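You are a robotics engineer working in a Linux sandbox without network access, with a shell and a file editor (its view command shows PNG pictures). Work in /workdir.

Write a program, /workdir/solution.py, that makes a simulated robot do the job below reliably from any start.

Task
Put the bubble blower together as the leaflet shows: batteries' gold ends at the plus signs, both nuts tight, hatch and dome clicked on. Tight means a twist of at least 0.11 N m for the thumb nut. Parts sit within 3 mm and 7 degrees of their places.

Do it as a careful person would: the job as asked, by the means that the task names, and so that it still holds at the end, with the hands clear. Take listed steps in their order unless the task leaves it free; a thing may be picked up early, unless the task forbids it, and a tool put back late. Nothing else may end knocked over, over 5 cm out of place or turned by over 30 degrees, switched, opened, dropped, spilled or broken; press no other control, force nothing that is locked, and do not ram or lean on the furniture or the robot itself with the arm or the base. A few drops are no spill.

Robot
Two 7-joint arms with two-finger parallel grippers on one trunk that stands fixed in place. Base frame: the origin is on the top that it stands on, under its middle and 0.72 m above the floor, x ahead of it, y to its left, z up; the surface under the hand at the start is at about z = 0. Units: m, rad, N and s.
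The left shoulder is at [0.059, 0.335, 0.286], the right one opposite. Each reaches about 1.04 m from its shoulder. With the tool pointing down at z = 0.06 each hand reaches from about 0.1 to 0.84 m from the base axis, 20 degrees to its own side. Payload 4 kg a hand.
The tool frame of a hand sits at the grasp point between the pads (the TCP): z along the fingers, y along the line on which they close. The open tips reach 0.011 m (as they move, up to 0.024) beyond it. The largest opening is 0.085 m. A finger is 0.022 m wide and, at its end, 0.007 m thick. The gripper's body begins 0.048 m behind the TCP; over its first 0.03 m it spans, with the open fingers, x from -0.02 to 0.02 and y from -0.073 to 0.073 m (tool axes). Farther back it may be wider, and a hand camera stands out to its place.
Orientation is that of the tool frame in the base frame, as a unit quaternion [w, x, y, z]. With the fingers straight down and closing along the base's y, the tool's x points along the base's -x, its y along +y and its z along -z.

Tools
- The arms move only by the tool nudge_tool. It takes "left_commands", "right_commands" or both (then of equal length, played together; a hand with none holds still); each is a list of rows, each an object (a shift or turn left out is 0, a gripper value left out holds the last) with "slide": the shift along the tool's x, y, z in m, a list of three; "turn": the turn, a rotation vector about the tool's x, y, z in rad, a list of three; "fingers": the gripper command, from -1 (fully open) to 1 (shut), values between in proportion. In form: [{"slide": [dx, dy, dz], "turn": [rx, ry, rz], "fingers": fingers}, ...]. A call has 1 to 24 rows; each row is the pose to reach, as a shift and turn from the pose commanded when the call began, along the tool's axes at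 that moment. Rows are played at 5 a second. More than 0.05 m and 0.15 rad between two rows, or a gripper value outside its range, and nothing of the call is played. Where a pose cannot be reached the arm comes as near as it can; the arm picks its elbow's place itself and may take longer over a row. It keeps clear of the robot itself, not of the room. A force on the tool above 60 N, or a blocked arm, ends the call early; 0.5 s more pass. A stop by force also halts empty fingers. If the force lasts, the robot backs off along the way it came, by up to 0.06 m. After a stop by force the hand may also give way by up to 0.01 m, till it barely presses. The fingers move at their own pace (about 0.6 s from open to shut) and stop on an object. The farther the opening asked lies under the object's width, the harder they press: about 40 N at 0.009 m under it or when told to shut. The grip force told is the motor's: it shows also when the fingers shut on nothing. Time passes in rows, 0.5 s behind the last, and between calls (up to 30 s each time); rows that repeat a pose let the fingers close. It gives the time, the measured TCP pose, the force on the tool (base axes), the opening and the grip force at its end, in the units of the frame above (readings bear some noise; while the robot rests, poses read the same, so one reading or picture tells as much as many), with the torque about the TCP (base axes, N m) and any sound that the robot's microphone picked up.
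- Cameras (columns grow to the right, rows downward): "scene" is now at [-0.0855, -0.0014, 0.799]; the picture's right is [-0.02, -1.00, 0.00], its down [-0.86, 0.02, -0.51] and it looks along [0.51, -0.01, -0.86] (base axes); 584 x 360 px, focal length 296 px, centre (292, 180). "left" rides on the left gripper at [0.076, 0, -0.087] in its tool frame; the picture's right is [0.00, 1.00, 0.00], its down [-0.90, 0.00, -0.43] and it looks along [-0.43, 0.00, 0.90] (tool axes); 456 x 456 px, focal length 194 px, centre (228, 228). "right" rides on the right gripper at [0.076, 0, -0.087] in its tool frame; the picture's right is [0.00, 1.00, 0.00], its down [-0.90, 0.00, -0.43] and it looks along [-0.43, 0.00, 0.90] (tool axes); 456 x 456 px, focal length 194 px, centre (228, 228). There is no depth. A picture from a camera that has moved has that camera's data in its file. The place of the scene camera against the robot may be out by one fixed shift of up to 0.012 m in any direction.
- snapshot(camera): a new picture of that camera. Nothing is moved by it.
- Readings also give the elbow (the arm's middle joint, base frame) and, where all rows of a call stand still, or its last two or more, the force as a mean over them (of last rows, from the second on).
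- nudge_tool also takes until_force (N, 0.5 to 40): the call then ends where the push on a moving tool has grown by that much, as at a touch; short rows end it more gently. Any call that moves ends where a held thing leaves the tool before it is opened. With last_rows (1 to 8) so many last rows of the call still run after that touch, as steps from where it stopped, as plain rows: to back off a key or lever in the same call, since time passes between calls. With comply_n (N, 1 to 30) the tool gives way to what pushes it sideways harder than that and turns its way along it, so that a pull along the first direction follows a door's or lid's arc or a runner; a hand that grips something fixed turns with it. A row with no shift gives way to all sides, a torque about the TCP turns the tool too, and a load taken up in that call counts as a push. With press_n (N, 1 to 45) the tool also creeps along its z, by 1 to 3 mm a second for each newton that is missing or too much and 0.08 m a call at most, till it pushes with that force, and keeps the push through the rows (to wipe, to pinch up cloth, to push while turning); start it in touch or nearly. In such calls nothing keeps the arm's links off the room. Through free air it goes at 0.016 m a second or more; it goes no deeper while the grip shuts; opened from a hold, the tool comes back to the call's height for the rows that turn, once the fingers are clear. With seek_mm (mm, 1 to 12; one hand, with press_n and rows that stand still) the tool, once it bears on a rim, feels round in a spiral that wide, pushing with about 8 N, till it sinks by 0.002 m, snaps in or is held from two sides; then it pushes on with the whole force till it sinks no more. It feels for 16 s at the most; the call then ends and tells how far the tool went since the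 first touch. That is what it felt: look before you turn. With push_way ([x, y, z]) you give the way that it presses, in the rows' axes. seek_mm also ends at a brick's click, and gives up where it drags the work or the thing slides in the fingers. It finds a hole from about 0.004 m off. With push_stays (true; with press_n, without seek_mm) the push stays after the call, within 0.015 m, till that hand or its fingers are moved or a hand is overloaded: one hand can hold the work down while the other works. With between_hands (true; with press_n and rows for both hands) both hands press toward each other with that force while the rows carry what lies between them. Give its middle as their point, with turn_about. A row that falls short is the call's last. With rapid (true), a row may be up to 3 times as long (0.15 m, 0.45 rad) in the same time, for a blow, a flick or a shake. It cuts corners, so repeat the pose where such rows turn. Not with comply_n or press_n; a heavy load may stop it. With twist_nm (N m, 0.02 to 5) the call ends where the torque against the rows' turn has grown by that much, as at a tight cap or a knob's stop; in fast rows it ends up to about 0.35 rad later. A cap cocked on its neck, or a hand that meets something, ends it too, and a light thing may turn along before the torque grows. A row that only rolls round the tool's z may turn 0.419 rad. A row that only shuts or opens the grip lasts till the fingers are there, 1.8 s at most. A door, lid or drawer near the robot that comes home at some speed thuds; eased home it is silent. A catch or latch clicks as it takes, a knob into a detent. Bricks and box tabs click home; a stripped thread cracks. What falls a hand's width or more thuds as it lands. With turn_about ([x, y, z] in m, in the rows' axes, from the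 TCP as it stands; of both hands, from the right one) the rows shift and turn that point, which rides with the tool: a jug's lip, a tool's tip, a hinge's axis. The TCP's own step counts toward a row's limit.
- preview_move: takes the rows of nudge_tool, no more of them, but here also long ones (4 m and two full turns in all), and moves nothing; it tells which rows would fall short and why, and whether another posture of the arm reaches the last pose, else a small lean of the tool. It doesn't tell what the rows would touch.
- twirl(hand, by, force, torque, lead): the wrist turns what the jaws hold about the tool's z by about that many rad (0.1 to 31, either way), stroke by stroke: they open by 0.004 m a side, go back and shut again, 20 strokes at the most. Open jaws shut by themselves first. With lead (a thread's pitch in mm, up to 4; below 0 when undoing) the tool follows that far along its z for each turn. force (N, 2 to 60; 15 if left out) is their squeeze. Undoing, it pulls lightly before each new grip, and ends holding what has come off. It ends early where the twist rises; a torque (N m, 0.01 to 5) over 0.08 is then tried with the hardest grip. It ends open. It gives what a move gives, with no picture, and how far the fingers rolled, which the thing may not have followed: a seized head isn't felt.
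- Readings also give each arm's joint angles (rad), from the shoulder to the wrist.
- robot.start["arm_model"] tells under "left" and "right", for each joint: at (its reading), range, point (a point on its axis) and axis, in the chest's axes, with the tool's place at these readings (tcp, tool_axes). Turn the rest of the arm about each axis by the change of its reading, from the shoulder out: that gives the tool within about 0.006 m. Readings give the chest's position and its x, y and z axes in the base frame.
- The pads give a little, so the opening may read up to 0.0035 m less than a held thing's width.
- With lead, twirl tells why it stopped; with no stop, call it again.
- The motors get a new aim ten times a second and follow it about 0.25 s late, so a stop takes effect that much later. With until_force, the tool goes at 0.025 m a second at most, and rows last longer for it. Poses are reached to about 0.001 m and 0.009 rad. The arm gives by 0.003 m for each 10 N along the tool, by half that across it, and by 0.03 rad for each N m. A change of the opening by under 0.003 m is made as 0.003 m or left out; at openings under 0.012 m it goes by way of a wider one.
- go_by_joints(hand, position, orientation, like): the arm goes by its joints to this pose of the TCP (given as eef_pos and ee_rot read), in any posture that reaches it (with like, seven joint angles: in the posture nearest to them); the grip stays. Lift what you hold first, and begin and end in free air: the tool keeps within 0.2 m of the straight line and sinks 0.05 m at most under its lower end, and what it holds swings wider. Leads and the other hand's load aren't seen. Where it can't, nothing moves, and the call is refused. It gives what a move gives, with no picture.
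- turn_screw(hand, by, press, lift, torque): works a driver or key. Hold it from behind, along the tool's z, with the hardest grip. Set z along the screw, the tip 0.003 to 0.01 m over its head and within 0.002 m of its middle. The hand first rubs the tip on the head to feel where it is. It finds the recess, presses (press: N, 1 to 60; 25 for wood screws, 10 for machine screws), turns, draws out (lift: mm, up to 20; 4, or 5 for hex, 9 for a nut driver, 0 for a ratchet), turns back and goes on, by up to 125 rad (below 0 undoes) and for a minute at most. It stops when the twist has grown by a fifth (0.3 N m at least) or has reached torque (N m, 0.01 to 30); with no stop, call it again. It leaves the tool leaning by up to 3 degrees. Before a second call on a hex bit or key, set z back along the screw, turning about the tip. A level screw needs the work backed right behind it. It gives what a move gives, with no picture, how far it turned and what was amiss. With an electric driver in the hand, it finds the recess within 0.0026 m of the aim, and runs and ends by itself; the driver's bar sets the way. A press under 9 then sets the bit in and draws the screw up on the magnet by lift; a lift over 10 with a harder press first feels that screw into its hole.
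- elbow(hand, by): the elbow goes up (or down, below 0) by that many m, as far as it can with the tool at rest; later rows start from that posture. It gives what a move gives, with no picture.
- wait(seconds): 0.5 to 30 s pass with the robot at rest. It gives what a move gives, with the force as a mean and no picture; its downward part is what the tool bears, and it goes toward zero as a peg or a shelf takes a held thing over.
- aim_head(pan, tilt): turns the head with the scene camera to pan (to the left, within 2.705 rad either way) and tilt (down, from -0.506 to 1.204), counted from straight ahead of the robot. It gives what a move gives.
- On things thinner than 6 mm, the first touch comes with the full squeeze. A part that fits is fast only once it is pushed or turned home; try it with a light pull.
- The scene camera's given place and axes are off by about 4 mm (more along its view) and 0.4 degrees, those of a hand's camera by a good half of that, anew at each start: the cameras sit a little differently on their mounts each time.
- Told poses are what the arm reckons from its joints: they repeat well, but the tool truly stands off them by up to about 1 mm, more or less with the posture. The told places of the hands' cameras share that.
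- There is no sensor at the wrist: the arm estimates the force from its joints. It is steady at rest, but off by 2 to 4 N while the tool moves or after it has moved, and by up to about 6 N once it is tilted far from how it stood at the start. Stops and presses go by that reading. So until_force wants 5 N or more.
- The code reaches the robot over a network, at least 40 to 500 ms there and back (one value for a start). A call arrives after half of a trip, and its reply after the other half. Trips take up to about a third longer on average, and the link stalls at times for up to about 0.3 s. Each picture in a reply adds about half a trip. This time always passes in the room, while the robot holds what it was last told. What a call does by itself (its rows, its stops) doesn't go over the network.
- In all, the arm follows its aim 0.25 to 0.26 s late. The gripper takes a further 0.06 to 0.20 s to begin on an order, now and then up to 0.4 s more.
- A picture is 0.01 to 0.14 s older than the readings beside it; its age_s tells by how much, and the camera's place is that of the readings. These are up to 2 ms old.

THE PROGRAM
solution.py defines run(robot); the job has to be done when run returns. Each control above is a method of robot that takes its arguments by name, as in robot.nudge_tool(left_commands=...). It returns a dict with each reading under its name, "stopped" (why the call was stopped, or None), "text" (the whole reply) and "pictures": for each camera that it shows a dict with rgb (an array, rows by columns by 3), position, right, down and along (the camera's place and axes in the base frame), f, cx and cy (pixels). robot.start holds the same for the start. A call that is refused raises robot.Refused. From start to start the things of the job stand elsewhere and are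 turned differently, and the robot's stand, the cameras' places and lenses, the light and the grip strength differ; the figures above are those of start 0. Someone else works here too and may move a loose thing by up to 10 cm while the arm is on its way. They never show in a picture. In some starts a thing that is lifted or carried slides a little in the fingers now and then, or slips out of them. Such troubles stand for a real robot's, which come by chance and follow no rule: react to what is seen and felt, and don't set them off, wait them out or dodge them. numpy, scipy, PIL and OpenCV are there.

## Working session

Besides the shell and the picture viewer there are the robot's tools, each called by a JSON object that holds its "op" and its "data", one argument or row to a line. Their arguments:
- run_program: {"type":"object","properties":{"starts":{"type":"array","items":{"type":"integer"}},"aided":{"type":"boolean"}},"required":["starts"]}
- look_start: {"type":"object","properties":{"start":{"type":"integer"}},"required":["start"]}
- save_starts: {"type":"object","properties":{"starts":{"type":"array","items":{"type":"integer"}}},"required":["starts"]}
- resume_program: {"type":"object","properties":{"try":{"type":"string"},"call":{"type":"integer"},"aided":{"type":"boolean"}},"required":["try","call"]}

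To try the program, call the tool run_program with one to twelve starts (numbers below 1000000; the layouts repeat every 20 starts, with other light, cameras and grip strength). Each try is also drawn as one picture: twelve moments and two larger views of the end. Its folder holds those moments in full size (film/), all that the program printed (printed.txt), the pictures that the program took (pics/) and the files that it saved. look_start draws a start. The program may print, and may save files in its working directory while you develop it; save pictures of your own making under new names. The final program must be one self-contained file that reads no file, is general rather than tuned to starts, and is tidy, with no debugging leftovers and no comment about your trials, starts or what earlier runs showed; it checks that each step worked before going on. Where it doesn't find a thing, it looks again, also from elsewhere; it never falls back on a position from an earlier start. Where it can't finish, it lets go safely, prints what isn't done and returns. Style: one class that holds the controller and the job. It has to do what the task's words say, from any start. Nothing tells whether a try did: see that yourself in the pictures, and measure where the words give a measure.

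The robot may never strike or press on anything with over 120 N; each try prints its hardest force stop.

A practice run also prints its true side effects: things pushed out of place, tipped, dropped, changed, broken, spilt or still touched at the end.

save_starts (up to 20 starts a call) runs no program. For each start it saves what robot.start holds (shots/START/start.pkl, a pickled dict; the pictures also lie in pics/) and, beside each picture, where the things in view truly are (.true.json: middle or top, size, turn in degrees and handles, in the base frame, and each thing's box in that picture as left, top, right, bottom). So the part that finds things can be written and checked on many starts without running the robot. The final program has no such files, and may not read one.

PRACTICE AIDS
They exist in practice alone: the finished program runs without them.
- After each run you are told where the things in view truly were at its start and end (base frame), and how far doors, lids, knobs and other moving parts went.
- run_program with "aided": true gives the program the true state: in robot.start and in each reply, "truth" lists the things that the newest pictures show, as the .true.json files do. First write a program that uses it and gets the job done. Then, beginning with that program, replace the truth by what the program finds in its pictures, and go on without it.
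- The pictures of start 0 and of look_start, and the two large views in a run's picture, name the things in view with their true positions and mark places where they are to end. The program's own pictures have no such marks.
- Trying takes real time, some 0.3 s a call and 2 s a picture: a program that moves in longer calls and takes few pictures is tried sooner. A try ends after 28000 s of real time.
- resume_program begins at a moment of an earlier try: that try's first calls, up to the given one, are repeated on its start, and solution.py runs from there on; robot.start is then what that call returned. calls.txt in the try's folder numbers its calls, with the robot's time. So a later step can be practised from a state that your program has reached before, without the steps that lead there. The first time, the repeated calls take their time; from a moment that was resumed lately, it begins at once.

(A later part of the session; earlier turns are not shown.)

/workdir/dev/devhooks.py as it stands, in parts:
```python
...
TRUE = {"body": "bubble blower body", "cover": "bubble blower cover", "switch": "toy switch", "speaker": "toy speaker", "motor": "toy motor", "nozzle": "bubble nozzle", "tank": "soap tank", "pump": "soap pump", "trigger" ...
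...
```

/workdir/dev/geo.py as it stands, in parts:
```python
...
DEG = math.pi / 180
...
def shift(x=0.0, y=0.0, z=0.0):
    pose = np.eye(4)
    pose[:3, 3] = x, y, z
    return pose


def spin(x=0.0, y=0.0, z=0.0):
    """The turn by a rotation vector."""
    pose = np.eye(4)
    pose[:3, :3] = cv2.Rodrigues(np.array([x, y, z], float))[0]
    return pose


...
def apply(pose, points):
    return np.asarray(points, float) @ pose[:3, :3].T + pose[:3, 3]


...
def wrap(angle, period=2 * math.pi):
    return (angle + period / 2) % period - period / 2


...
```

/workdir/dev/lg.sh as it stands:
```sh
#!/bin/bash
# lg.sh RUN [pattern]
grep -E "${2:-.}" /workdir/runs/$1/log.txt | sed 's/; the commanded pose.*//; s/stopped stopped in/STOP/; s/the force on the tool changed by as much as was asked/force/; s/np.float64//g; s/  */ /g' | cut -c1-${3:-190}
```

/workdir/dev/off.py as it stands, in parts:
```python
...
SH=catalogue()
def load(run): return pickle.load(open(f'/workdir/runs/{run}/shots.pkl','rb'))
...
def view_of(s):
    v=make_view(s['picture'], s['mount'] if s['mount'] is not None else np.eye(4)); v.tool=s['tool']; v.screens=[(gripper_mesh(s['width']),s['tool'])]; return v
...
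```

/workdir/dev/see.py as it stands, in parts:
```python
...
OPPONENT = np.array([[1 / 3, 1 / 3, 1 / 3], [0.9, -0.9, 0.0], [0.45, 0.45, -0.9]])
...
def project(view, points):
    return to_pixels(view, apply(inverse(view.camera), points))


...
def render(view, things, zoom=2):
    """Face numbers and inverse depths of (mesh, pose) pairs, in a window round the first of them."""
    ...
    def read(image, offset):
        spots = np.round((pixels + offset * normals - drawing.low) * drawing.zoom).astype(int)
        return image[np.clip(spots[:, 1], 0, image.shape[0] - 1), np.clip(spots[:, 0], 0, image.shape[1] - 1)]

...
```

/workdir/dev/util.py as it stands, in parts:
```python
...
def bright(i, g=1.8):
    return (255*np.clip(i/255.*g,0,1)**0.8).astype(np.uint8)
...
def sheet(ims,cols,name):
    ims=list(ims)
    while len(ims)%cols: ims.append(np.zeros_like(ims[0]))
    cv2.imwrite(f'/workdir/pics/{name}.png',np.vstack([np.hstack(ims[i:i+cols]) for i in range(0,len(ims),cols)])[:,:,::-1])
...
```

{"op": "run_program", "data": {
  "starts": [100,101,104,107,109,111,112,114,118,119],
  "aided": true
}}

```text
start 100: the program ran to its end; ended at 22 s after 24 calls; force stops 0; side effects: none; picture: runs/023_start100/film.png
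truly, at the start (base frame, m): bubble blower body middle [0.576, 0.087, 0.029], turned 63.0 degrees; toy motor middle [0.478, -0.115, 0.014], turned 110.0 degrees; soap pump middle [0.201, 0.012, 0.02], turned -149.0 degrees; toy speaker middle [0.231, 0.184, 0.011], turned 149.0 degrees; soap tank middle [0.348, 0.182, 0.014], turned -130.0 degrees; toy trigger middle [0.135, 0.047, 0.019], turned -38.0 degrees; large gear middle [0.403, 0.073, 0.015], turned 32.0 degrees; small gear middle [0.175, 0.204, 0.009], turned 33.0 degrees; bubble blower cover middle [0.866, 0.098, 0.026], turned 153.0 degrees; fan wheel middle [0.26, 0.014, 0.015], turned 17.0 degrees; bubble nozzle middle [0.09, -0.099, 0.02], turned -24.0 degrees; battery middle [0.84, -0.086, 0.013], turned 180.0 degrees; toy switch middle [0.081, 0.09, 0.019], turned 156.0 degrees; battery middle [0.755, -0.086, 0.013], turned 180.0 degrees; thumb nut middle [0.403, -0.123, 0.014], turned -29.0 degrees; thumb nut middle [0.287, -0.119, 0.014], turned -48.0 degrees
truly, at the end (base frame, m): bubble blower body middle [0.576, 0.087, 0.029], turned 63.0 degrees; toy motor middle [0.478, -0.115, 0.014], turned 110.0 degrees; soap pump middle [0.201, 0.012, 0.02], turned -149.0 degrees; toy speaker middle [0.231, 0.184, 0.011], turned 149.0 degrees; soap tank middle [0.348, 0.182, 0.014], turned -130.0 degrees; toy trigger middle [0.135, 0.047, 0.019], turned -38.0 degrees; large gear middle [0.403, 0.073, 0.015], turned 32.0 degrees; small gear middle [0.175, 0.204, 0.009], turned 33.0 degrees; bubble blower cover middle [0.866, 0.098, 0.026], turned 153.0 degrees; fan wheel middle [0.26, 0.014, 0.015], turned 17.0 degrees; bubble nozzle middle [0.09, -0.099, 0.02], turned -24.0 degrees; toy switch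 middle [0.081, 0.09, 0.019], turned 156.0 degrees; battery middle [0.755, -0.086, 0.013], turned 180.0 degrees; thumb nut middle [0.403, -0.123, 0.014], turned -29.0 degrees; thumb nut middle [0.287, -0.119, 0.014], turned -48.0 degrees; battery hatch middle [0.172, -0.063, 0.016], turned -32.0 degrees
done wall 38 cpu 1

start 101: the program ran to its end; ended at 24 s after 24 calls; force stops 0; side effects: none; picture: runs/023_start101/film.png
truly, at the start (base frame, m): bubble blower body middle [0.512, 0.046, 0.029], turned 180.0 degrees; toy motor middle [0.314, -0.151, 0.014], turned 30.0 degrees; soap pump middle [0.196, 0.07, 0.02], turned -14.0 degrees; toy speaker middle [0.26, 0.02, 0.017], turned 80.0 degrees; soap tank middle [0.304, 0.016, 0.02], turned 92.0 degrees; toy trigger middle [0.114, 0.208, 0.013], turned -178.0 degrees; large gear middle [0.34, 0.197, 0.009], turned -169.0 degrees; small gear middle [0.172, 0.192, 0.009], turned -41.0 degrees; bubble blower cover middle [0.837, 0.1, 0.026], turned -147.0 degrees; fan wheel middle [0.25, 0.198, 0.009], turned 175.0 degrees; bubble nozzle middle [0.217, -0.126, 0.02], turned -170.0 degrees; battery middle [0.84, -0.086, 0.013], turned 180.0 degrees; toy switch middle [0.128, 0.058, 0.019], turned -89.0 degrees; battery middle [0.755, -0.086, 0.013], turned 180.0 degrees; thumb nut middle [0.321, -0.075, 0.014], turned 3.0 degrees; thumb nut middle [0.247, -0.183, 0.014], turned 177.0 degrees
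truly, at the end (base frame, m): bubble blower body middle [0.512, 0.046, 0.029], turned 180.0 degrees; toy motor middle [0.314, -0.151, 0.014], turned 30.0 degrees; soap pump middle [0.196, 0.07, 0.02], turned -14.0 degrees; toy speaker middle [0.26, 0.02, 0.017], turned 80.0 degrees; soap tank middle [0.304, 0.016, 0.02], turned 92.0 degrees; toy trigger middle [0.114, 0.208, 0.013], turned -178.0 degrees; large gear middle [0.34, 0.197, 0.009], turned -169.0 degrees; small gear middle [0.172, 0.192, 0.009], turned -41.0 degrees; bubble blower cover middle [0.837, 0.1, 0.026], turned -147.0 degrees; fan wheel middle [0.25, 0.198, 0.009], turned 175.0 degrees; bubble nozzle middle [0.217, -0.126, 0.02], turned -170.0 degrees; toy switch middle [0.128, 0.058, 0.019], turned -89.0 degrees; thumb nut middle [0.321, -0.075, 0.014], turned 3.0 degrees; thumb nut middle [0.247, -0.183, 0.014], turned 177.0 degrees; battery hatch middle [0.214, -0.046, 0.016], turned -161.0 degrees; gold dome middle [0.559, -0.152, 0.014], turned 143.0 degrees
done wall 36 cpu 1

start 104: the program ran to its end; ended at 20 s after 23 calls; force stops 0; side effects: none; picture: runs/023_start104/film.png
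truly, at the start (base frame, m): bubble blower body middle [0.563, 0.091, 0.029], turned -89.0 degrees; toy motor middle [0.44, -0.122, 0.014], turned 74.0 degrees; soap pump middle [0.171, 0.163, 0.008], turned 35.0 degrees; toy speaker middle [0.277, 0.077, 0.017], turned -14.0 degrees; soap tank middle [0.417, -0.005, 0.02], turned -71.0 degrees; toy trigger middle [0.116, 0.044, 0.019], turned -11.0 degrees; large gear middle [0.234, 0.18, 0.009], turned -134.0 degrees; small gear middle [0.342, 0.198, 0.009], turned 63.0 degrees; bubble blower cover middle [0.837, 0.064, 0.026], turned 104.0 degrees; fan wheel middle [0.383, 0.075, 0.015], turned -77.0 degrees; bubble nozzle middle [0.339, -0.021, 0.02], turned -146.0 degrees; battery middle [0.84, -0.086, 0.013], turned 180.0 degrees; toy switch middle [0.085, 0.134, 0.019], turned -116.0 degrees; battery middle [0.755, -0.086, 0.013], turned 180.0 degrees; thumb nut middle [0.322, -0.161, 0.014], turned 132.0 degrees; thumb nut middle [0.229, -0.084, 0.014], turned -70.0 degrees
truly, at the end (base frame, m): bubble blower body middle [0.563, 0.091, 0.029], turned -89.0 degrees; toy motor middle [0.44, -0.122, 0.014], turned 74.0 degrees; soap pump middle [0.171, 0.163, 0.008], turned 35.0 degrees; toy speaker middle [0.277, 0.077, 0.017], turned -14.0 degrees; soap tank middle [0.417, -0.005, 0.02], turned -71.0 degrees; toy trigger middle [0.116, 0.044, 0.019], turned -11.0 degrees; large gear middle [0.234, 0.18, 0.009], turned -134.0 degrees; small gear middle [0.342, 0.198, 0.009], turned 63.0 degrees; bubble blower cover middle [0.837, 0.064, 0.026], turned 104.0 degrees; fan wheel middle [0.383, 0.075, 0.015], turned -77.0 degrees; bubble nozzle middle [0.339, -0.021, 0.02], turned -146.0 degrees; battery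 middle [0.84, -0.086, 0.013], turned 180.0 degrees; toy switch middle [0.085, 0.134, 0.019], turned -116.0 degrees; battery middle [0.755, -0.086, 0.013], turned 180.0 degrees; thumb nut middle [0.322, -0.161, 0.014], turned 132.0 degrees; thumb nut middle [0.229, -0.084, 0.014], turned -70.0 degrees
done wall 36 cpu 1

start 107: the program ran to its end; ended at 40 s after 25 calls; force stops 0; side effects: none; picture: runs/023_start107/film.png
truly, at the start (base frame, m): bubble blower body middle [0.512, 0.046, 0.029], turned 180.0 degrees; toy motor middle [0.346, -0.072, 0.014], turned -95.0 degrees; soap pump middle [0.265, 0.157, 0.016], turned -112.0 degrees; toy speaker middle [0.343, 0.093, 0.017], turned 58.0 degrees; soap tank middle [0.27, 0.051, 0.02], turned -114.0 degrees; toy trigger middle [0.126, 0.054, 0.019], turned -170.0 degrees; large gear middle [0.341, 0.15, 0.013], turned 143.0 degrees; small gear middle [0.23, 0.107, 0.015], turned -97.0 degrees; bubble blower cover middle [0.812, 0.068, 0.026], turned 103.0 degrees; fan wheel middle [0.33, 0.038, 0.015], turned 180.0 degrees; bubble nozzle middle [0.258, -0.046, 0.02], turned 90.0 degrees; battery middle [0.84, -0.086, 0.013], turned 180.0 degrees; toy switch middle [0.119, 0.162, 0.006], turned -42.0 degrees; battery middle [0.755, -0.086, 0.013], turned 180.0 degrees; thumb nut middle [0.297, -0.149, 0.014], turned -54.0 degrees; thumb nut middle [0.23, -0.108, 0.014], turned 64.0 degrees
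truly, at the end (base frame, m): bubble blower body middle [0.512, 0.046, 0.029], turned 180.0 degrees; toy motor middle [0.346, -0.072, 0.014], turned -95.0 degrees; soap pump middle [0.265, 0.157, 0.016], turned -112.0 degrees; toy speaker middle [0.343, 0.093, 0.017], turned 58.0 degrees; soap tank middle [0.27, 0.051, 0.02], turned -114.0 degrees; toy trigger middle [0.126, 0.054, 0.019], turned -170.0 degrees; large gear middle [0.341, 0.15, 0.013], turned 143.0 degrees; small gear middle [0.23, 0.107, 0.015], turned -97.0 degrees; bubble blower cover middle [0.812, 0.068, 0.026], turned 103.0 degrees; fan wheel middle [0.33, 0.038, 0.015], turned 180.0 degrees; bubble nozzle middle [0.258, -0.046, 0.02], turned 90.0 degrees; battery middle [0.84, -0.086, 0.013], turned 180.0 degrees; toy switch middle [0.119, 0.162, 0.006], turned -42.0 degrees; battery middle [0.755, -0.086, 0.013], turned 180.0 degrees; thumb nut middle [0.297, -0.149, 0.014], turned -54.0 degrees; thumb nut middle [0.23, -0.108, 0.014], turned 64.0 degrees
done wall 52 cpu 1

start 109: the program ran to its end; ended at 25 s after 24 calls; force stops 0; side effects: none; picture: runs/023_start109/film.png
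truly, at the start (base frame, m): bubble blower body middle [0.512, 0.046, 0.029], turned 180.0 degrees; toy motor middle [0.408, -0.1, 0.014], turned 25.0 degrees; soap pump middle [0.339, -0.003, 0.02], turned -113.0 degrees; toy speaker middle [0.222, 0.164, 0.012], turned 175.0 degrees; soap tank middle [0.296, 0.198, 0.014], turned -163.0 degrees; toy trigger middle [0.127, 0.039, 0.019], turned -170.0 degrees; large gear middle [0.273, 0.059, 0.015], turned -108.0 degrees; small gear middle [0.339, 0.058, 0.015], turned 94.0 degrees; bubble blower cover middle [0.861, 0.111, 0.026], turned 162.0 degrees; fan wheel middle [0.38, 0.198, 0.009], turned -151.0 degrees; bubble nozzle middle [0.24, -0.058, 0.02], turned -23.0 degrees; battery middle [0.84, -0.086, 0.013], turned 180.0 degrees; toy switch middle [0.105, 0.122, 0.019], turned 99.0 degrees; battery middle [0.755, -0.086, 0.013], turned 180.0 degrees; thumb nut middle [0.297, -0.127, 0.014], turned 38.0 degrees; thumb nut middle [0.169, -0.148, 0.014], turned -10.0 degrees
truly, at the end (base frame, m): bubble blower body middle [0.512, 0.046, 0.029], turned 180.0 degrees; toy motor middle [0.408, -0.1, 0.014], turned 25.0 degrees; soap pump middle [0.339, -0.003, 0.02], turned -113.0 degrees; toy speaker middle [0.222, 0.164, 0.012], turned 175.0 degrees; soap tank middle [0.296, 0.198, 0.014], turned -163.0 degrees; toy trigger middle [0.127, 0.039, 0.019], turned -170.0 degrees; large gear middle [0.273, 0.059, 0.015], turned -108.0 degrees; small gear middle [0.339, 0.058, 0.015], turned 94.0 degrees; bubble blower cover middle [0.861, 0.111, 0.026], turned 162.0 degrees; fan wheel middle [0.38, 0.198, 0.009], turned -151.0 degrees; bubble nozzle middle [0.24, -0.058, 0.02], turned -23.0 degrees;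 toy switch middle [0.105, 0.122, 0.019], turned 99.0 degrees; battery middle [0.755, -0.086, 0.013], turned 180.0 degrees; thumb nut middle [0.297, -0.127, 0.014], turned 38.0 degrees; thumb nut middle [0.169, -0.148, 0.014], turned -10.0 degrees; battery hatch middle [0.114, -0.074, 0.016], turned -25.0 degrees
done wall 36 cpu 1

start 111: the program ran to its end; ended at 57 s after 27 calls; force stops 0; side effects: none; picture: runs/023_start111/film.png
truly, at the start (base frame, m): bubble blower body middle [0.552, 0.13, 0.029], turned 104.0 degrees; toy motor middle [0.415, -0.131, 0.014], turned 116.0 degrees; soap pump middle [0.221, 0.095, 0.02], turned 78.0 degrees; toy speaker middle [0.201, 0.196, 0.011], turned -146.0 degrees; soap tank middle [0.261, 0.195, 0.014], turned 15.0 degrees; toy trigger middle [0.165, 0.033, 0.019], turned -23.0 degrees; large gear middle [0.338, 0.189, 0.009], turned -17.0 degrees; small gear middle [0.347, 0.103, 0.015], turned 85.0 degrees; bubble blower cover middle [0.828, 0.092, 0.026], turned 68.0 degrees; fan wheel middle [0.399, 0.157, 0.012], turned -88.0 degrees; bubble nozzle middle [0.268, -0.18, 0.02], turned -37.0 degrees; battery middle [0.84, -0.086, 0.013], turned 180.0 degrees; toy switch middle [0.108, 0.053, 0.019], turned 22.0 degrees; battery middle [0.755, -0.086, 0.013], turned 180.0 degrees; thumb nut middle [0.329, -0.144, 0.014], turned 61.0 degrees; thumb nut middle [0.193, -0.116, 0.014], turned 63.0 degrees
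truly, at the end (base frame, m): bubble blower body middle [0.552, 0.13, 0.029], turned 104.0 degrees; toy motor middle [0.415, -0.131, 0.014], turned 116.0 degrees; soap pump middle [0.221, 0.095, 0.02], turned 78.0 degrees; toy speaker middle [0.201, 0.196, 0.011], turned -146.0 degrees; soap tank middle [0.261, 0.195, 0.014], turned 15.0 degrees; toy trigger middle [0.165, 0.033, 0.019], turned -23.0 degrees; large gear middle [0.338, 0.189, 0.009], turned -17.0 degrees; small gear middle [0.347, 0.103, 0.015], turned 85.0 degrees; bubble blower cover middle [0.828, 0.092, 0.026], turned 68.0 degrees; fan wheel middle [0.399, 0.157, 0.012], turned -88.0 degrees; bubble nozzle middle [0.268, -0.18, 0.02], turned -37.0 degrees; battery middle [0.84, -0.086, 0.013], turned 180.0 degrees; toy switch middle [0.108, 0.053, 0.019], turned 22.0 degrees; battery middle [0.755, -0.086, 0.013], turned 180.0 degrees; thumb nut middle [0.329, -0.144, 0.014], turned 61.0 degrees; thumb nut middle [0.193, -0.116, 0.014], turned 63.0 degrees
done wall 69 cpu 1

start 112: the program ran to its end; ended at 22 s after 24 calls; force stops 0; side effects: none; picture: runs/023_start112/film.png
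truly, at the start (base frame, m): bubble blower body middle [0.512, 0.046, 0.029], turned 180.0 degrees; toy motor middle [0.544, -0.144, 0.014], turned -109.0 degrees; soap pump middle [0.351, 0.094, 0.02], turned -106.0 degrees; toy speaker middle [0.206, 0.122, 0.017], turned 25.0 degrees; soap tank middle [0.306, 0.198, 0.014], turned 39.0 degrees; toy trigger middle [0.132, 0.185, 0.013], turned -79.0 degrees; large gear middle [0.26, 0.1, 0.015], turned -106.0 degrees; small gear middle [0.391, 0.19, 0.009], turned -36.0 degrees; bubble blower cover middle [0.792, 0.072, 0.026], turned -9.0 degrees; fan wheel middle [0.204, 0.202, 0.009], turned 158.0 degrees; bubble nozzle middle [0.215, -0.041, 0.02], turned -174.0 degrees; battery middle [0.84, -0.086, 0.013], turned 180.0 degrees; toy switch middle [0.153, 0.068, 0.019], turned 147.0 degrees; battery middle [0.755, -0.086, 0.013], turned 180.0 degrees; thumb nut middle [0.304, -0.156, 0.014], turned 131.0 degrees; thumb nut middle [0.19, -0.097, 0.014], turned -95.0 degrees
truly, at the end (base frame, m): bubble blower body middle [0.512, 0.046, 0.029], turned 180.0 degrees; toy motor middle [0.544, -0.144, 0.014], turned -109.0 degrees; soap pump middle [0.351, 0.094, 0.02], turned -106.0 degrees; toy speaker middle [0.206, 0.122, 0.017], turned 25.0 degrees; soap tank middle [0.306, 0.198, 0.014], turned 39.0 degrees; toy trigger middle [0.132, 0.185, 0.013], turned -79.0 degrees; large gear middle [0.26, 0.1, 0.015], turned -106.0 degrees; small gear middle [0.391, 0.19, 0.009], turned -36.0 degrees; bubble blower cover middle [0.792, 0.072, 0.026], turned -9.0 degrees; fan wheel middle [0.204, 0.202, 0.009], turned 158.0 degrees; bubble nozzle middle [0.215, -0.041, 0.02], turned -174.0 degrees; battery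 middle [0.84, -0.086, 0.013], turned 180.0 degrees; toy switch middle [0.153, 0.068, 0.019], turned 147.0 degrees; battery middle [0.755, -0.086, 0.013], turned 180.0 degrees; thumb nut middle [0.304, -0.156, 0.014], turned 131.0 degrees; thumb nut middle [0.19, -0.097, 0.014], turned -95.0 degrees
done wall 38 cpu 1

start 114: the program ran to its end; ended at 26 s after 23 calls; force stops 0; side effects: none; picture: runs/023_start114/film.png
truly, at the start (base frame, m): bubble blower body middle [0.544, 0.095, 0.029], turned -75.0 degrees; toy motor middle [0.526, -0.148, 0.014], turned -83.0 degrees; soap pump middle [0.372, 0.176, 0.014], turned 48.0 degrees; toy speaker middle [0.216, 0.021, 0.017], turned -59.0 degrees; soap tank middle [0.21, 0.204, 0.014], turned 101.0 degrees; toy trigger middle [0.113, 0.092, 0.019], turned -52.0 degrees; large gear middle [0.186, 0.083, 0.015], turned -154.0 degrees; small gear middle [0.272, 0.072, 0.015], turned -163.0 degrees; bubble blower cover middle [0.848, 0.137, 0.026], turned 152.0 degrees; fan wheel middle [0.33, 0.004, 0.015], turned 177.0 degrees; bubble nozzle middle [0.272, -0.173, 0.02], turned 180.0 degrees; battery middle [0.84, -0.086, 0.013], turned 180.0 degrees; toy switch middle [0.117, 0.14, 0.019], turned -11.0 degrees; battery middle [0.755, -0.086, 0.013], turned 180.0 degrees; thumb nut middle [0.297, -0.084, 0.014], turned 39.0 degrees; thumb nut middle [0.216, -0.099, 0.014], turned -35.0 degrees
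truly, at the end (base frame, m): bubble blower body middle [0.544, 0.095, 0.029], turned -75.0 degrees; toy motor middle [0.526, -0.148, 0.014], turned -83.0 degrees; soap pump middle [0.372, 0.176, 0.014], turned 48.0 degrees; toy speaker middle [0.216, 0.021, 0.017], turned -59.0 degrees; soap tank middle [0.21, 0.204, 0.014], turned 101.0 degrees; toy trigger middle [0.113, 0.092, 0.019], turned -52.0 degrees; large gear middle [0.186, 0.083, 0.015], turned -154.0 degrees; small gear middle [0.272, 0.072, 0.015], turned -163.0 degrees; bubble blower cover middle [0.848, 0.137, 0.026], turned 152.0 degrees; fan wheel middle [0.33, 0.004, 0.015], turned 177.0 degrees; bubble nozzle middle [0.272, -0.173, 0.02], turned 180.0 degrees; battery middle [0.84, -0.086, 0.013], turned 180.0 degrees; toy switch middle [0.117, 0.14, 0.019], turned -11.0 degrees; battery middle [0.755, -0.086, 0.013], turned 180.0 degrees; thumb nut middle [0.297, -0.084, 0.014], turned 39.0 degrees; thumb nut middle [0.216, -0.099, 0.014], turned -35.0 degrees
done wall 42 cpu 1

start 118: the program ran to its end; ended at 28 s after 26 calls; force stops 0; side effects: none; picture: runs/023_start118/film.png
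truly, at the start (base frame, m): bubble blower body middle [0.56, 0.102, 0.029], turned 103.0 degrees; toy motor middle [0.322, -0.15, 0.014], turned -169.0 degrees; soap pump middle [0.206, 0.159, 0.016], turned -58.0 degrees; toy speaker middle [0.271, 0.109, 0.017], turned 105.0 degrees; soap tank middle [0.337, 0.119, 0.02], turned -112.0 degrees; toy trigger middle [0.124, 0.073, 0.019], turned 33.0 degrees; large gear middle [0.257, 0.201, 0.009], turned 136.0 degrees; small gear middle [0.343, 0.193, 0.009], turned -118.0 degrees; bubble blower cover middle [0.81, 0.097, 0.026], turned -108.0 degrees; fan wheel middle [0.338, 0.009, 0.015], turned 114.0 degrees; bubble nozzle middle [0.246, -0.032, 0.02], turned -170.0 degrees; battery middle [0.84, -0.086, 0.013], turned 180.0 degrees; toy switch middle [0.167, 0.141, 0.019], turned 174.0 degrees; battery middle [0.755, -0.086, 0.013], turned 180.0 degrees; thumb nut middle [0.33, -0.09, 0.014], turned 180.0 degrees; thumb nut middle [0.234, -0.094, 0.014], turned 113.0 degrees
truly, at the end (base frame, m): bubble blower body middle [0.56, 0.102, 0.029], turned 103.0 degrees; toy motor middle [0.322, -0.15, 0.014], turned -169.0 degrees; soap pump middle [0.206, 0.159, 0.016], turned -58.0 degrees; toy speaker middle [0.271, 0.109, 0.017], turned 105.0 degrees; soap tank middle [0.337, 0.119, 0.02], turned -112.0 degrees; toy trigger middle [0.124, 0.073, 0.019], turned 33.0 degrees; large gear middle [0.257, 0.201, 0.009], turned 136.0 degrees; small gear middle [0.343, 0.193, 0.009], turned -118.0 degrees; bubble blower cover middle [0.81, 0.097, 0.026], turned -108.0 degrees; fan wheel middle [0.338, 0.009, 0.015], turned 114.0 degrees; bubble nozzle middle [0.246, -0.032, 0.02], turned -170.0 degrees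; toy switch middle [0.167, 0.141, 0.019], turned 174.0 degrees; thumb nut middle [0.33, -0.09, 0.014], turned 180.0 degrees; thumb nut middle [0.234, -0.094, 0.014], turned 113.0 degrees; battery hatch middle [0.141, -0.073, 0.016], turned 166.0 degrees; gold dome middle [0.646, -0.092, 0.014], turned 125.0 degrees
done wall 42 cpu 1

start 119: the program ran to its end; ended at 32 s after 25 calls; force stops 0; side effects: none; picture: runs/023_start119/film.png
truly, at the start (base frame, m): bubble blower body middle [0.517, 0.071, 0.029], turned -75.0 degrees; toy motor middle [0.362, -0.041, 0.014], turned 78.0 degrees; soap pump middle [0.341, 0.205, 0.014], turned 23.0 degrees; toy speaker middle [0.256, 0.193, 0.011], turned 102.0 degrees; soap tank middle [0.182, 0.204, 0.014], turned -70.0 degrees; toy trigger middle [0.108, 0.108, 0.019], turned -144.0 degrees; large gear middle [0.19, 0.007, 0.015], turned 155.0 degrees; small gear middle [0.185, 0.098, 0.015], turned 155.0 degrees; bubble blower cover middle [0.825, 0.098, 0.026], turned 45.0 degrees; fan wheel middle [0.32, 0.072, 0.015], turned 94.0 degrees; bubble nozzle middle [0.259, -0.013, 0.02], turned -51.0 degrees; battery middle [0.84, -0.086, 0.013], turned -180.0 degrees; toy switch middle [0.11, 0.03, 0.019], turned -86.0 degrees; battery middle [0.755, -0.086, 0.013], turned -180.0 degrees; thumb nut middle [0.303, -0.115, 0.014], turned -142.0 degrees; thumb nut middle [0.26, -0.172, 0.014], turned 75.0 degrees
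truly, at the end (base frame, m): bubble blower body middle [0.517, 0.071, 0.029], turned -75.0 degrees; toy motor middle [0.362, -0.041, 0.014], turned 78.0 degrees; soap pump middle [0.341, 0.205, 0.014], turned 23.0 degrees; toy speaker middle [0.256, 0.193, 0.011], turned 102.0 degrees; soap tank middle [0.182, 0.204, 0.014], turned -70.0 degrees; toy trigger middle [0.108, 0.108, 0.019], turned -144.0 degrees; large gear middle [0.19, 0.007, 0.015], turned 155.0 degrees; small gear middle [0.185, 0.098, 0.015], turned 155.0 degrees; bubble blower cover middle [0.825, 0.098, 0.026], turned 45.0 degrees; fan wheel middle [0.32, 0.072, 0.015], turned 94.0 degrees; bubble nozzle middle [0.259, -0.013, 0.02], turned -51.0 degrees; battery middle [0.84, -0.086, 0.013], turned -180.0 degrees; toy switch middle [0.11, 0.03, 0.019], turned -86.0 degrees; battery middle [0.755, -0.086, 0.013], turned -180.0 degrees; thumb nut middle [0.303, -0.115, 0.014], turned -142.0 degrees; thumb nut middle [0.26, -0.172, 0.014], turned 75.0 degrees
done wall 46 cpu 1
```

```bash
cd /workdir; dev/lg.sh 023_start111; dev/lg.sh 023_start107 | head -5; head -5 runs/023_start111/calls.txt; cat > /tmp/v1.py <<'EOF'
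exec(open('/workdir/dev/off.py').read())
D=load('023_start107'); ims=[]
for s in D['shots'][1:]:
    v=view_of(s); ims.append(bright(np.clip(v.rgb[:330],0,255),1.2))
sheet(ims[2:],4,'sv')
EOF
python /tmp/v1.py
```

```text
[0|0] elbow [ 2.14 -0.79 1.28 1.68 0.76 1.69 2.29] True
[4|2] untwist [ 2.06 -0.3 1.8 1.58 0.29 1.5 2.86]
[32|6] elbow [ 0.01 0.39 -0.67 1.54 0.24 1.3 2.43] True
[36|9] 0.52 -0.07 [ 0.26 0.76 -0.42 1.2 0.3 1.24 2.47]
[37|11] 0.68 -0.07 [ 0.3 0.82 -0.33 1.08 0.42 1.07 2.48]
[39|13] 0.84 -0.05 [ 0.38 0.91 -0.2 1.02 0.58 0.78 2.35]
[42|15] 0.84 0.12 [ 0.68 1.1 -0.11 0.68 0.65 0.92 2.15]
[44|17] 0.67 0.13 [ 0.7 0.98 -0.23 0.78 0.52 1.16 2.19]
[47|19] 0.52 0.15 [ 0.72 0.96 -0.33 0.77 0.39 1.36 2.17]
[49|21] 0.36 0.15 [ 0.77 0.8 -0.37 1.12 0.28 1.27 2.02]
[51|23] 0.19 0.15 [ 0.76 0.79 -0.49 1.27 0.11 1.26 1.97]
[54|25] 0.19 -0.07 [ 0.25 0.6 -0.56 1.78 0.04 1.12 2.35]
[56|27] 0.36 -0.07 [ 0.25 0.64 -0.47 1.52 0.17 1.19 2.41]
[0|0] elbow [ 0.78 0.5 1.19 1.65 -0.48 1.32 -2.65] True
[12|4] elbow [-0.06 0.33 -0.7 1.52 0.22 1.36 2.48] True
[17|7] 0.52 -0.07 [ 0.28 0.75 -0.37 1.21 0.26 1.22 2.49]
[19|9] 0.68 -0.07 [ 0.31 0.82 -0.31 1.07 0.4 1.08 2.49]
[22|11] 0.84 -0.05 [ 0.39 0.91 -0.16 1.01 0.53 0.78 2.38]
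1 2.5 s elbow
2 3.6 s nudge_tool
3 21.6 s go_by_joints
4 26.7 s nudge_tool
5 31.9 s nudge_tool
```

View /workdir/pics/sv.png

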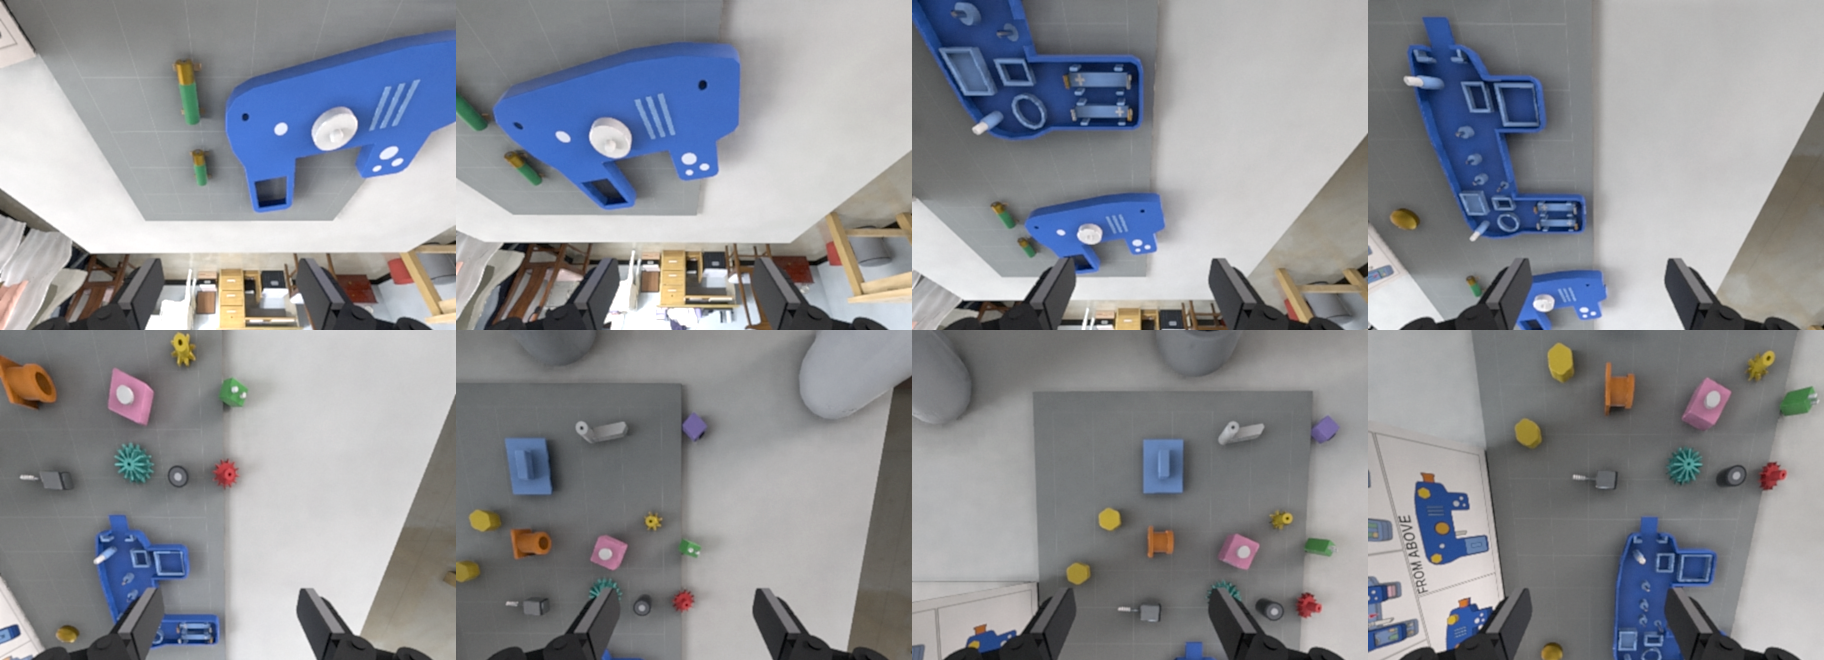

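```bash
cd /workdir && cat >> dev/off.py <<'EOF'
def truth_of(D, idx=None):
    """union of the truth over shots -> list of (name, entry)"""
    out=[]
    for s in (D['shots'] if idx is None else [D['shots'][i] for i in idx]):
        for t in s['truth'] or []:
            n=[k for k,v in TRUE.items() if v==t['name']]
            if n and not any(m==n[0] and (m not in('nut','battery') or np.linalg.norm(np.subtract(u['centre'],t['centre']))<0.012) for m,u in out): out.append((n[0],t))
    return out
def true_pose(n,t): return shift(*t["centre"][:2], t["foot_top_z"][0]) @ spin(z=t["yaw"] * DEG) @ shift(*-SH[n].middle[:2])
EOF
cat > /tmp/c1.py <<'EOF'
exec(open('/workdir/dev/off.py').read())
import glob,collections
R=collections.defaultdict(list)
for run in sorted(glob.glob('/workdir/runs/023_*')):
    D=load(os.path.basename(run)); TT=truth_of(D)
    for s in D['shots'][1:]:
        v=view_of(s)
        for n,t in TT:
            if t['tilt']>10: continue
            P=true_pose(n,t); m=SH[n]
            px=project(v,apply(P,m.middle))
            if not (20<px[0]<436 and 20<px[1]<250): continue
            d=render(v,[(m,P)],1)
            w=v.tones[int(d.low[1]):int(d.low[1])+d.numbers.shape[0],int(d.low[0]):int(d.low[0])+d.numbers.shape[1]]
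            for paint in {tuple(p) for p in m.paints}:
                k=cv2.erode((d.paints[d.numbers]==paint).all(2).astype(np.uint8),np.ones((3,3)))>0
                if k.sum()>8: R[n,paint].append(np.median(w[k],0))
        for nm,pt in (('mat',(0.66,-0.15,0.006)),('mat',(0.3,-0.2,0.006)),('table',(0.5,0.3,0)),('table',(0.2,0.28,0))):
            px=project(v,np.array(pt))
            if 20<px[0]<436 and 20<px[1]<250: R[nm,(1,1,1)].append(v.tones[int(px[1]),int(px[0])])
for (n,paint),L in sorted(R.items()):
    L=np.array(L); p=OPPONENT@np.array(paint); h0=math.degrees(math.atan2(p[2],p[1]))
    hue=wrap(np.degrees(np.arctan2(L[:,2],L[:,1]))-h0,360)+h0; sat=np.hypot(L[:,1],L[:,2])/(L[:,0]+15)
    print(f"{n:11s}{str(tuple(map(int,paint))):17s} n{len(L):3d} model hue {h0:4.0f} sat {np.hypot(p[1],p[2])/(p[0]+15):.2f} | hue",np.percentile(hue,[2,50,98]).round(),'sat',np.percentile(sat,[2,50,98]).round(2),'lum',np.percentile(L[:,0],[2,50,98]).round())
EOF
python /tmp/c1.py
```

```text
battery    (38, 118, 70)     n 66 model hue  174 sat 0.80 | hue [169. 173. 177.] sat [0.43 0.53 0.59] lum [41. 51. 82.]
battery    (120, 120, 126)   n 10 model hue  -90 sat 0.04 | hue [-244.   62.   75.] sat [0.   0.05 0.4 ] lum [30. 51. 77.]
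battery    (150, 110, 25)    n 66 model hue   69 sat 0.92 | hue [69. 71. 74.] sat [0.46 0.64 0.78] lum [38. 52. 73.]
body       (30, 60, 135)     n 26 model hue -108 sat 0.95 | hue [-109. -108. -107.] sat [0.7  0.75 0.8 ] lum [36. 45. 64.]
body       (90, 120, 165)    n 26 model hue -117 sat 0.43 | hue [-114. -113. -112.] sat [0.43 0.47 0.61] lum [52. 64. 83.]
body       (120, 120, 126)   n 26 model hue  -90 sat 0.04 | hue [-113. -110. -107.] sat [0.3  0.47 0.64] lum [36. 48. 73.]
body       (150, 110, 25)    n 25 model hue   69 sat 0.92 | hue [-86.  94. 247.] sat [0.03 0.1  0.73] lum [18. 33. 50.]
body       (185, 185, 185)   n 25 model hue  -45 sat 0.00 | hue [-112. -102.   24.] sat [0.01 0.04 0.25] lum [ 81. 118. 162.]
cover      (25, 25, 27)      n 25 model hue  -90 sat 0.04 | hue [-111. -109. -108.] sat [0.6  0.84 1.04] lum [24. 44. 89.]
cover      (30, 60, 135)     n 30 model hue -108 sat 0.95 | hue [-110. -109. -109.] sat [0.79 0.84 0.89] lum [57. 82. 94.]
cover      (38, 38, 41)      n 30 model hue  -90 sat 0.05 | hue [-114. -106.  -89.] sat [0.07 0.28 0.7 ] lum [25. 35. 55.]
cover      (90, 120, 165)    n 25 model hue -117 sat 0.43 | hue [-115. -112. -110.] sat [0.46 0.53 0.8 ] lum [ 69.  95. 128.]
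cover      (185, 185, 185)   n 30 model hue  -45 sat 0.00 | hue [-99. -76. -12.] sat [0.01 0.02 0.04] lum [123. 159. 189.]
dome       (125, 88, 14)     n  4 model hue   68 sat 0.99 | hue [71. 72. 72.] sat [0.69 0.72 0.77] lum [38. 43. 45.]
fan        (25, 25, 27)      n  1 model hue  -90 sat 0.04 | hue [-155. -155. -155.] sat [0.52 0.52 0.52] lum [80. 80. 80.]
fan        (30, 110, 100)    n 23 model hue -159 sat 0.81 | hue [-158. -156. -155.] sat [0.47 0.51 0.55] lum [35. 48. 65.]
hatch      (90, 120, 165)    n  6 model hue -117 sat 0.43 | hue [-114. -114. -114.] sat [0.44 0.45 0.47] lum [66. 72. 93.]
large gear (25, 25, 27)      n  2 model hue  -90 sat 0.04 | hue [25. 25. 25.] sat [0.98 0.99 1.  ] lum [64. 64. 64.]
large gear (140, 28, 32)     n 24 model hue   25 sat 1.36 | hue [24. 25. 26.] sat [0.78 0.97 1.02] lum [35. 44. 59.]
mat        (1, 1, 1)         n 40 model hue    0 sat 0.00 | hue [-167.  -53.  161.] sat [0.   0.02 0.79] lum [41. 70. 91.]
motor      (25, 25, 27)      n 10 model hue  -90 sat 0.04 | hue [-247. -125.   74.] sat [0.01 0.02 0.06] lum [25. 40. 48.]
motor      (68, 68, 73)      n 20 model hue  -90 sat 0.05 | hue [-117. -109.  -94.] sat [0.02 0.04 0.07] lum [ 52.  71. 109.]
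motor      (185, 185, 185)   n 20 model hue  -45 sat 0.00 | hue [-89.  29.  97.] sat [0.   0.02 0.04] lum [ 52.  95. 138.]
nozzle     (25, 25, 27)      n  5 model hue  -90 sat 0.04 | hue [47. 51. 52.] sat [0.93 0.97 1.01] lum [20. 29. 47.]
nozzle     (165, 85, 28)     n 25 model hue   50 sat 1.05 | hue [49. 50. 52.] sat [0.69 0.85 0.9 ] lum [45. 61. 79.]
nut        (160, 135, 28)    n 44 model hue   78 sat 0.90 | hue [75. 76. 78.] sat [0.65 0.72 0.78] lum [ 57.  74. 109.]
pump       (50, 120, 50)     n 13 model hue  153 sat 0.80 | hue [153. 155. 156.] sat [0.3  0.49 0.54] lum [40. 49. 71.]
pump       (185, 185, 185)   n  9 model hue  -45 sat 0.00 | hue [-220. -211. -199.] sat [0.03 0.08 0.23] lum [ 75. 102. 113.]
small gear (160, 135, 28)    n 20 model hue   78 sat 0.90 | hue [74. 76. 77.] sat [0.49 0.69 0.72] lum [52. 71. 89.]
speaker    (38, 38, 41)      n 25 model hue  -90 sat 0.05 | hue [-170. -117.   82.] sat [0.   0.03 0.06] lum [12. 31. 73.]
speaker    (68, 68, 73)      n 25 model hue  -90 sat 0.05 | hue [-110. -105.  -79.] sat [0.03 0.06 0.07] lum [36. 50. 67.]
speaker    (185, 185, 185)   n 25 model hue  -45 sat 0.00 | hue [-114.  -96.  -68.] sat [0.03 0.04 0.07] lum [ 55.  87. 133.]
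switch     (25, 25, 27)      n 18 model hue  -90 sat 0.04 | hue [-97. -80. -67.] sat [0.09 0.26 0.35] lum [17. 32. 79.]
switch     (95, 70, 155)     n 18 model hue  -71 sat 0.57 | hue [-79. -76. -75.] sat [0.28 0.33 0.37] lum [50. 65. 87.]
table      (1, 1, 1)         n 26 model hue    0 sat 0.00 | hue [11. 38. 85.] sat [0.   0.01 0.03] lum [107. 131. 175.]
tank       (175, 90, 130)    n 24 model hue    2 sat 0.52 | hue [0. 2. 4.] sat [0.33 0.36 0.39] lum [ 68.  95. 122.]
tank       (185, 185, 185)   n 24 model hue  -45 sat 0.00 | hue [-70.  -7.  18.] sat [0.01 0.02 0.07] lum [102. 132. 166.]
trigger    (185, 185, 185)   n 19 model hue  -45 sat 0.00 | hue [-115.  -97.  -33.] sat [0.01 0.01 0.02] lum [ 84. 102. 149.]
```

```bash
cd /workdir && python - <<'EOF'
import numpy as np
O=np.array([[1/3,1/3,1/3],[.9,-.9,0],[.45,.45,-.9]])
for n,h,s,l in [('BLUE',-109,.8,60),('SKY',-114,.46,78),('JADE',173,.53,51),('BRASS',71,.64,55),('GOLD',72,.72,45),('TEAL',-156,.51,50),('RED',25,.97,44),('ORANGE',50,.85,61),('YELLOW',76,.71,73),('GREEN',155,.49,52),('PURPLE',-76,.33,65),('PINK',2,.36,95)]:
    c=s*(l+15); print(n,np.linalg.solve(O,np.array([l,c*np.cos(np.radians(h)),c*np.sin(np.radians(h))])*1.43).round().astype(int))
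EOF
cp -r dev /tmp/dev_backup_0945
```

```text
BLUE [ 40  71 146]
SKY [ 77 105 153]
JADE [ 48 103  68]
BRASS [113  89  34]
GOLD [97 76 21]
TEAL [40 88 86]
RED [117  35  37]
ORANGE [146  80  35]
YELLOW [149 124  40]
GREEN [ 58 105  60]
PURPLE [ 84  74 120]
PINK [168 105 134]
```

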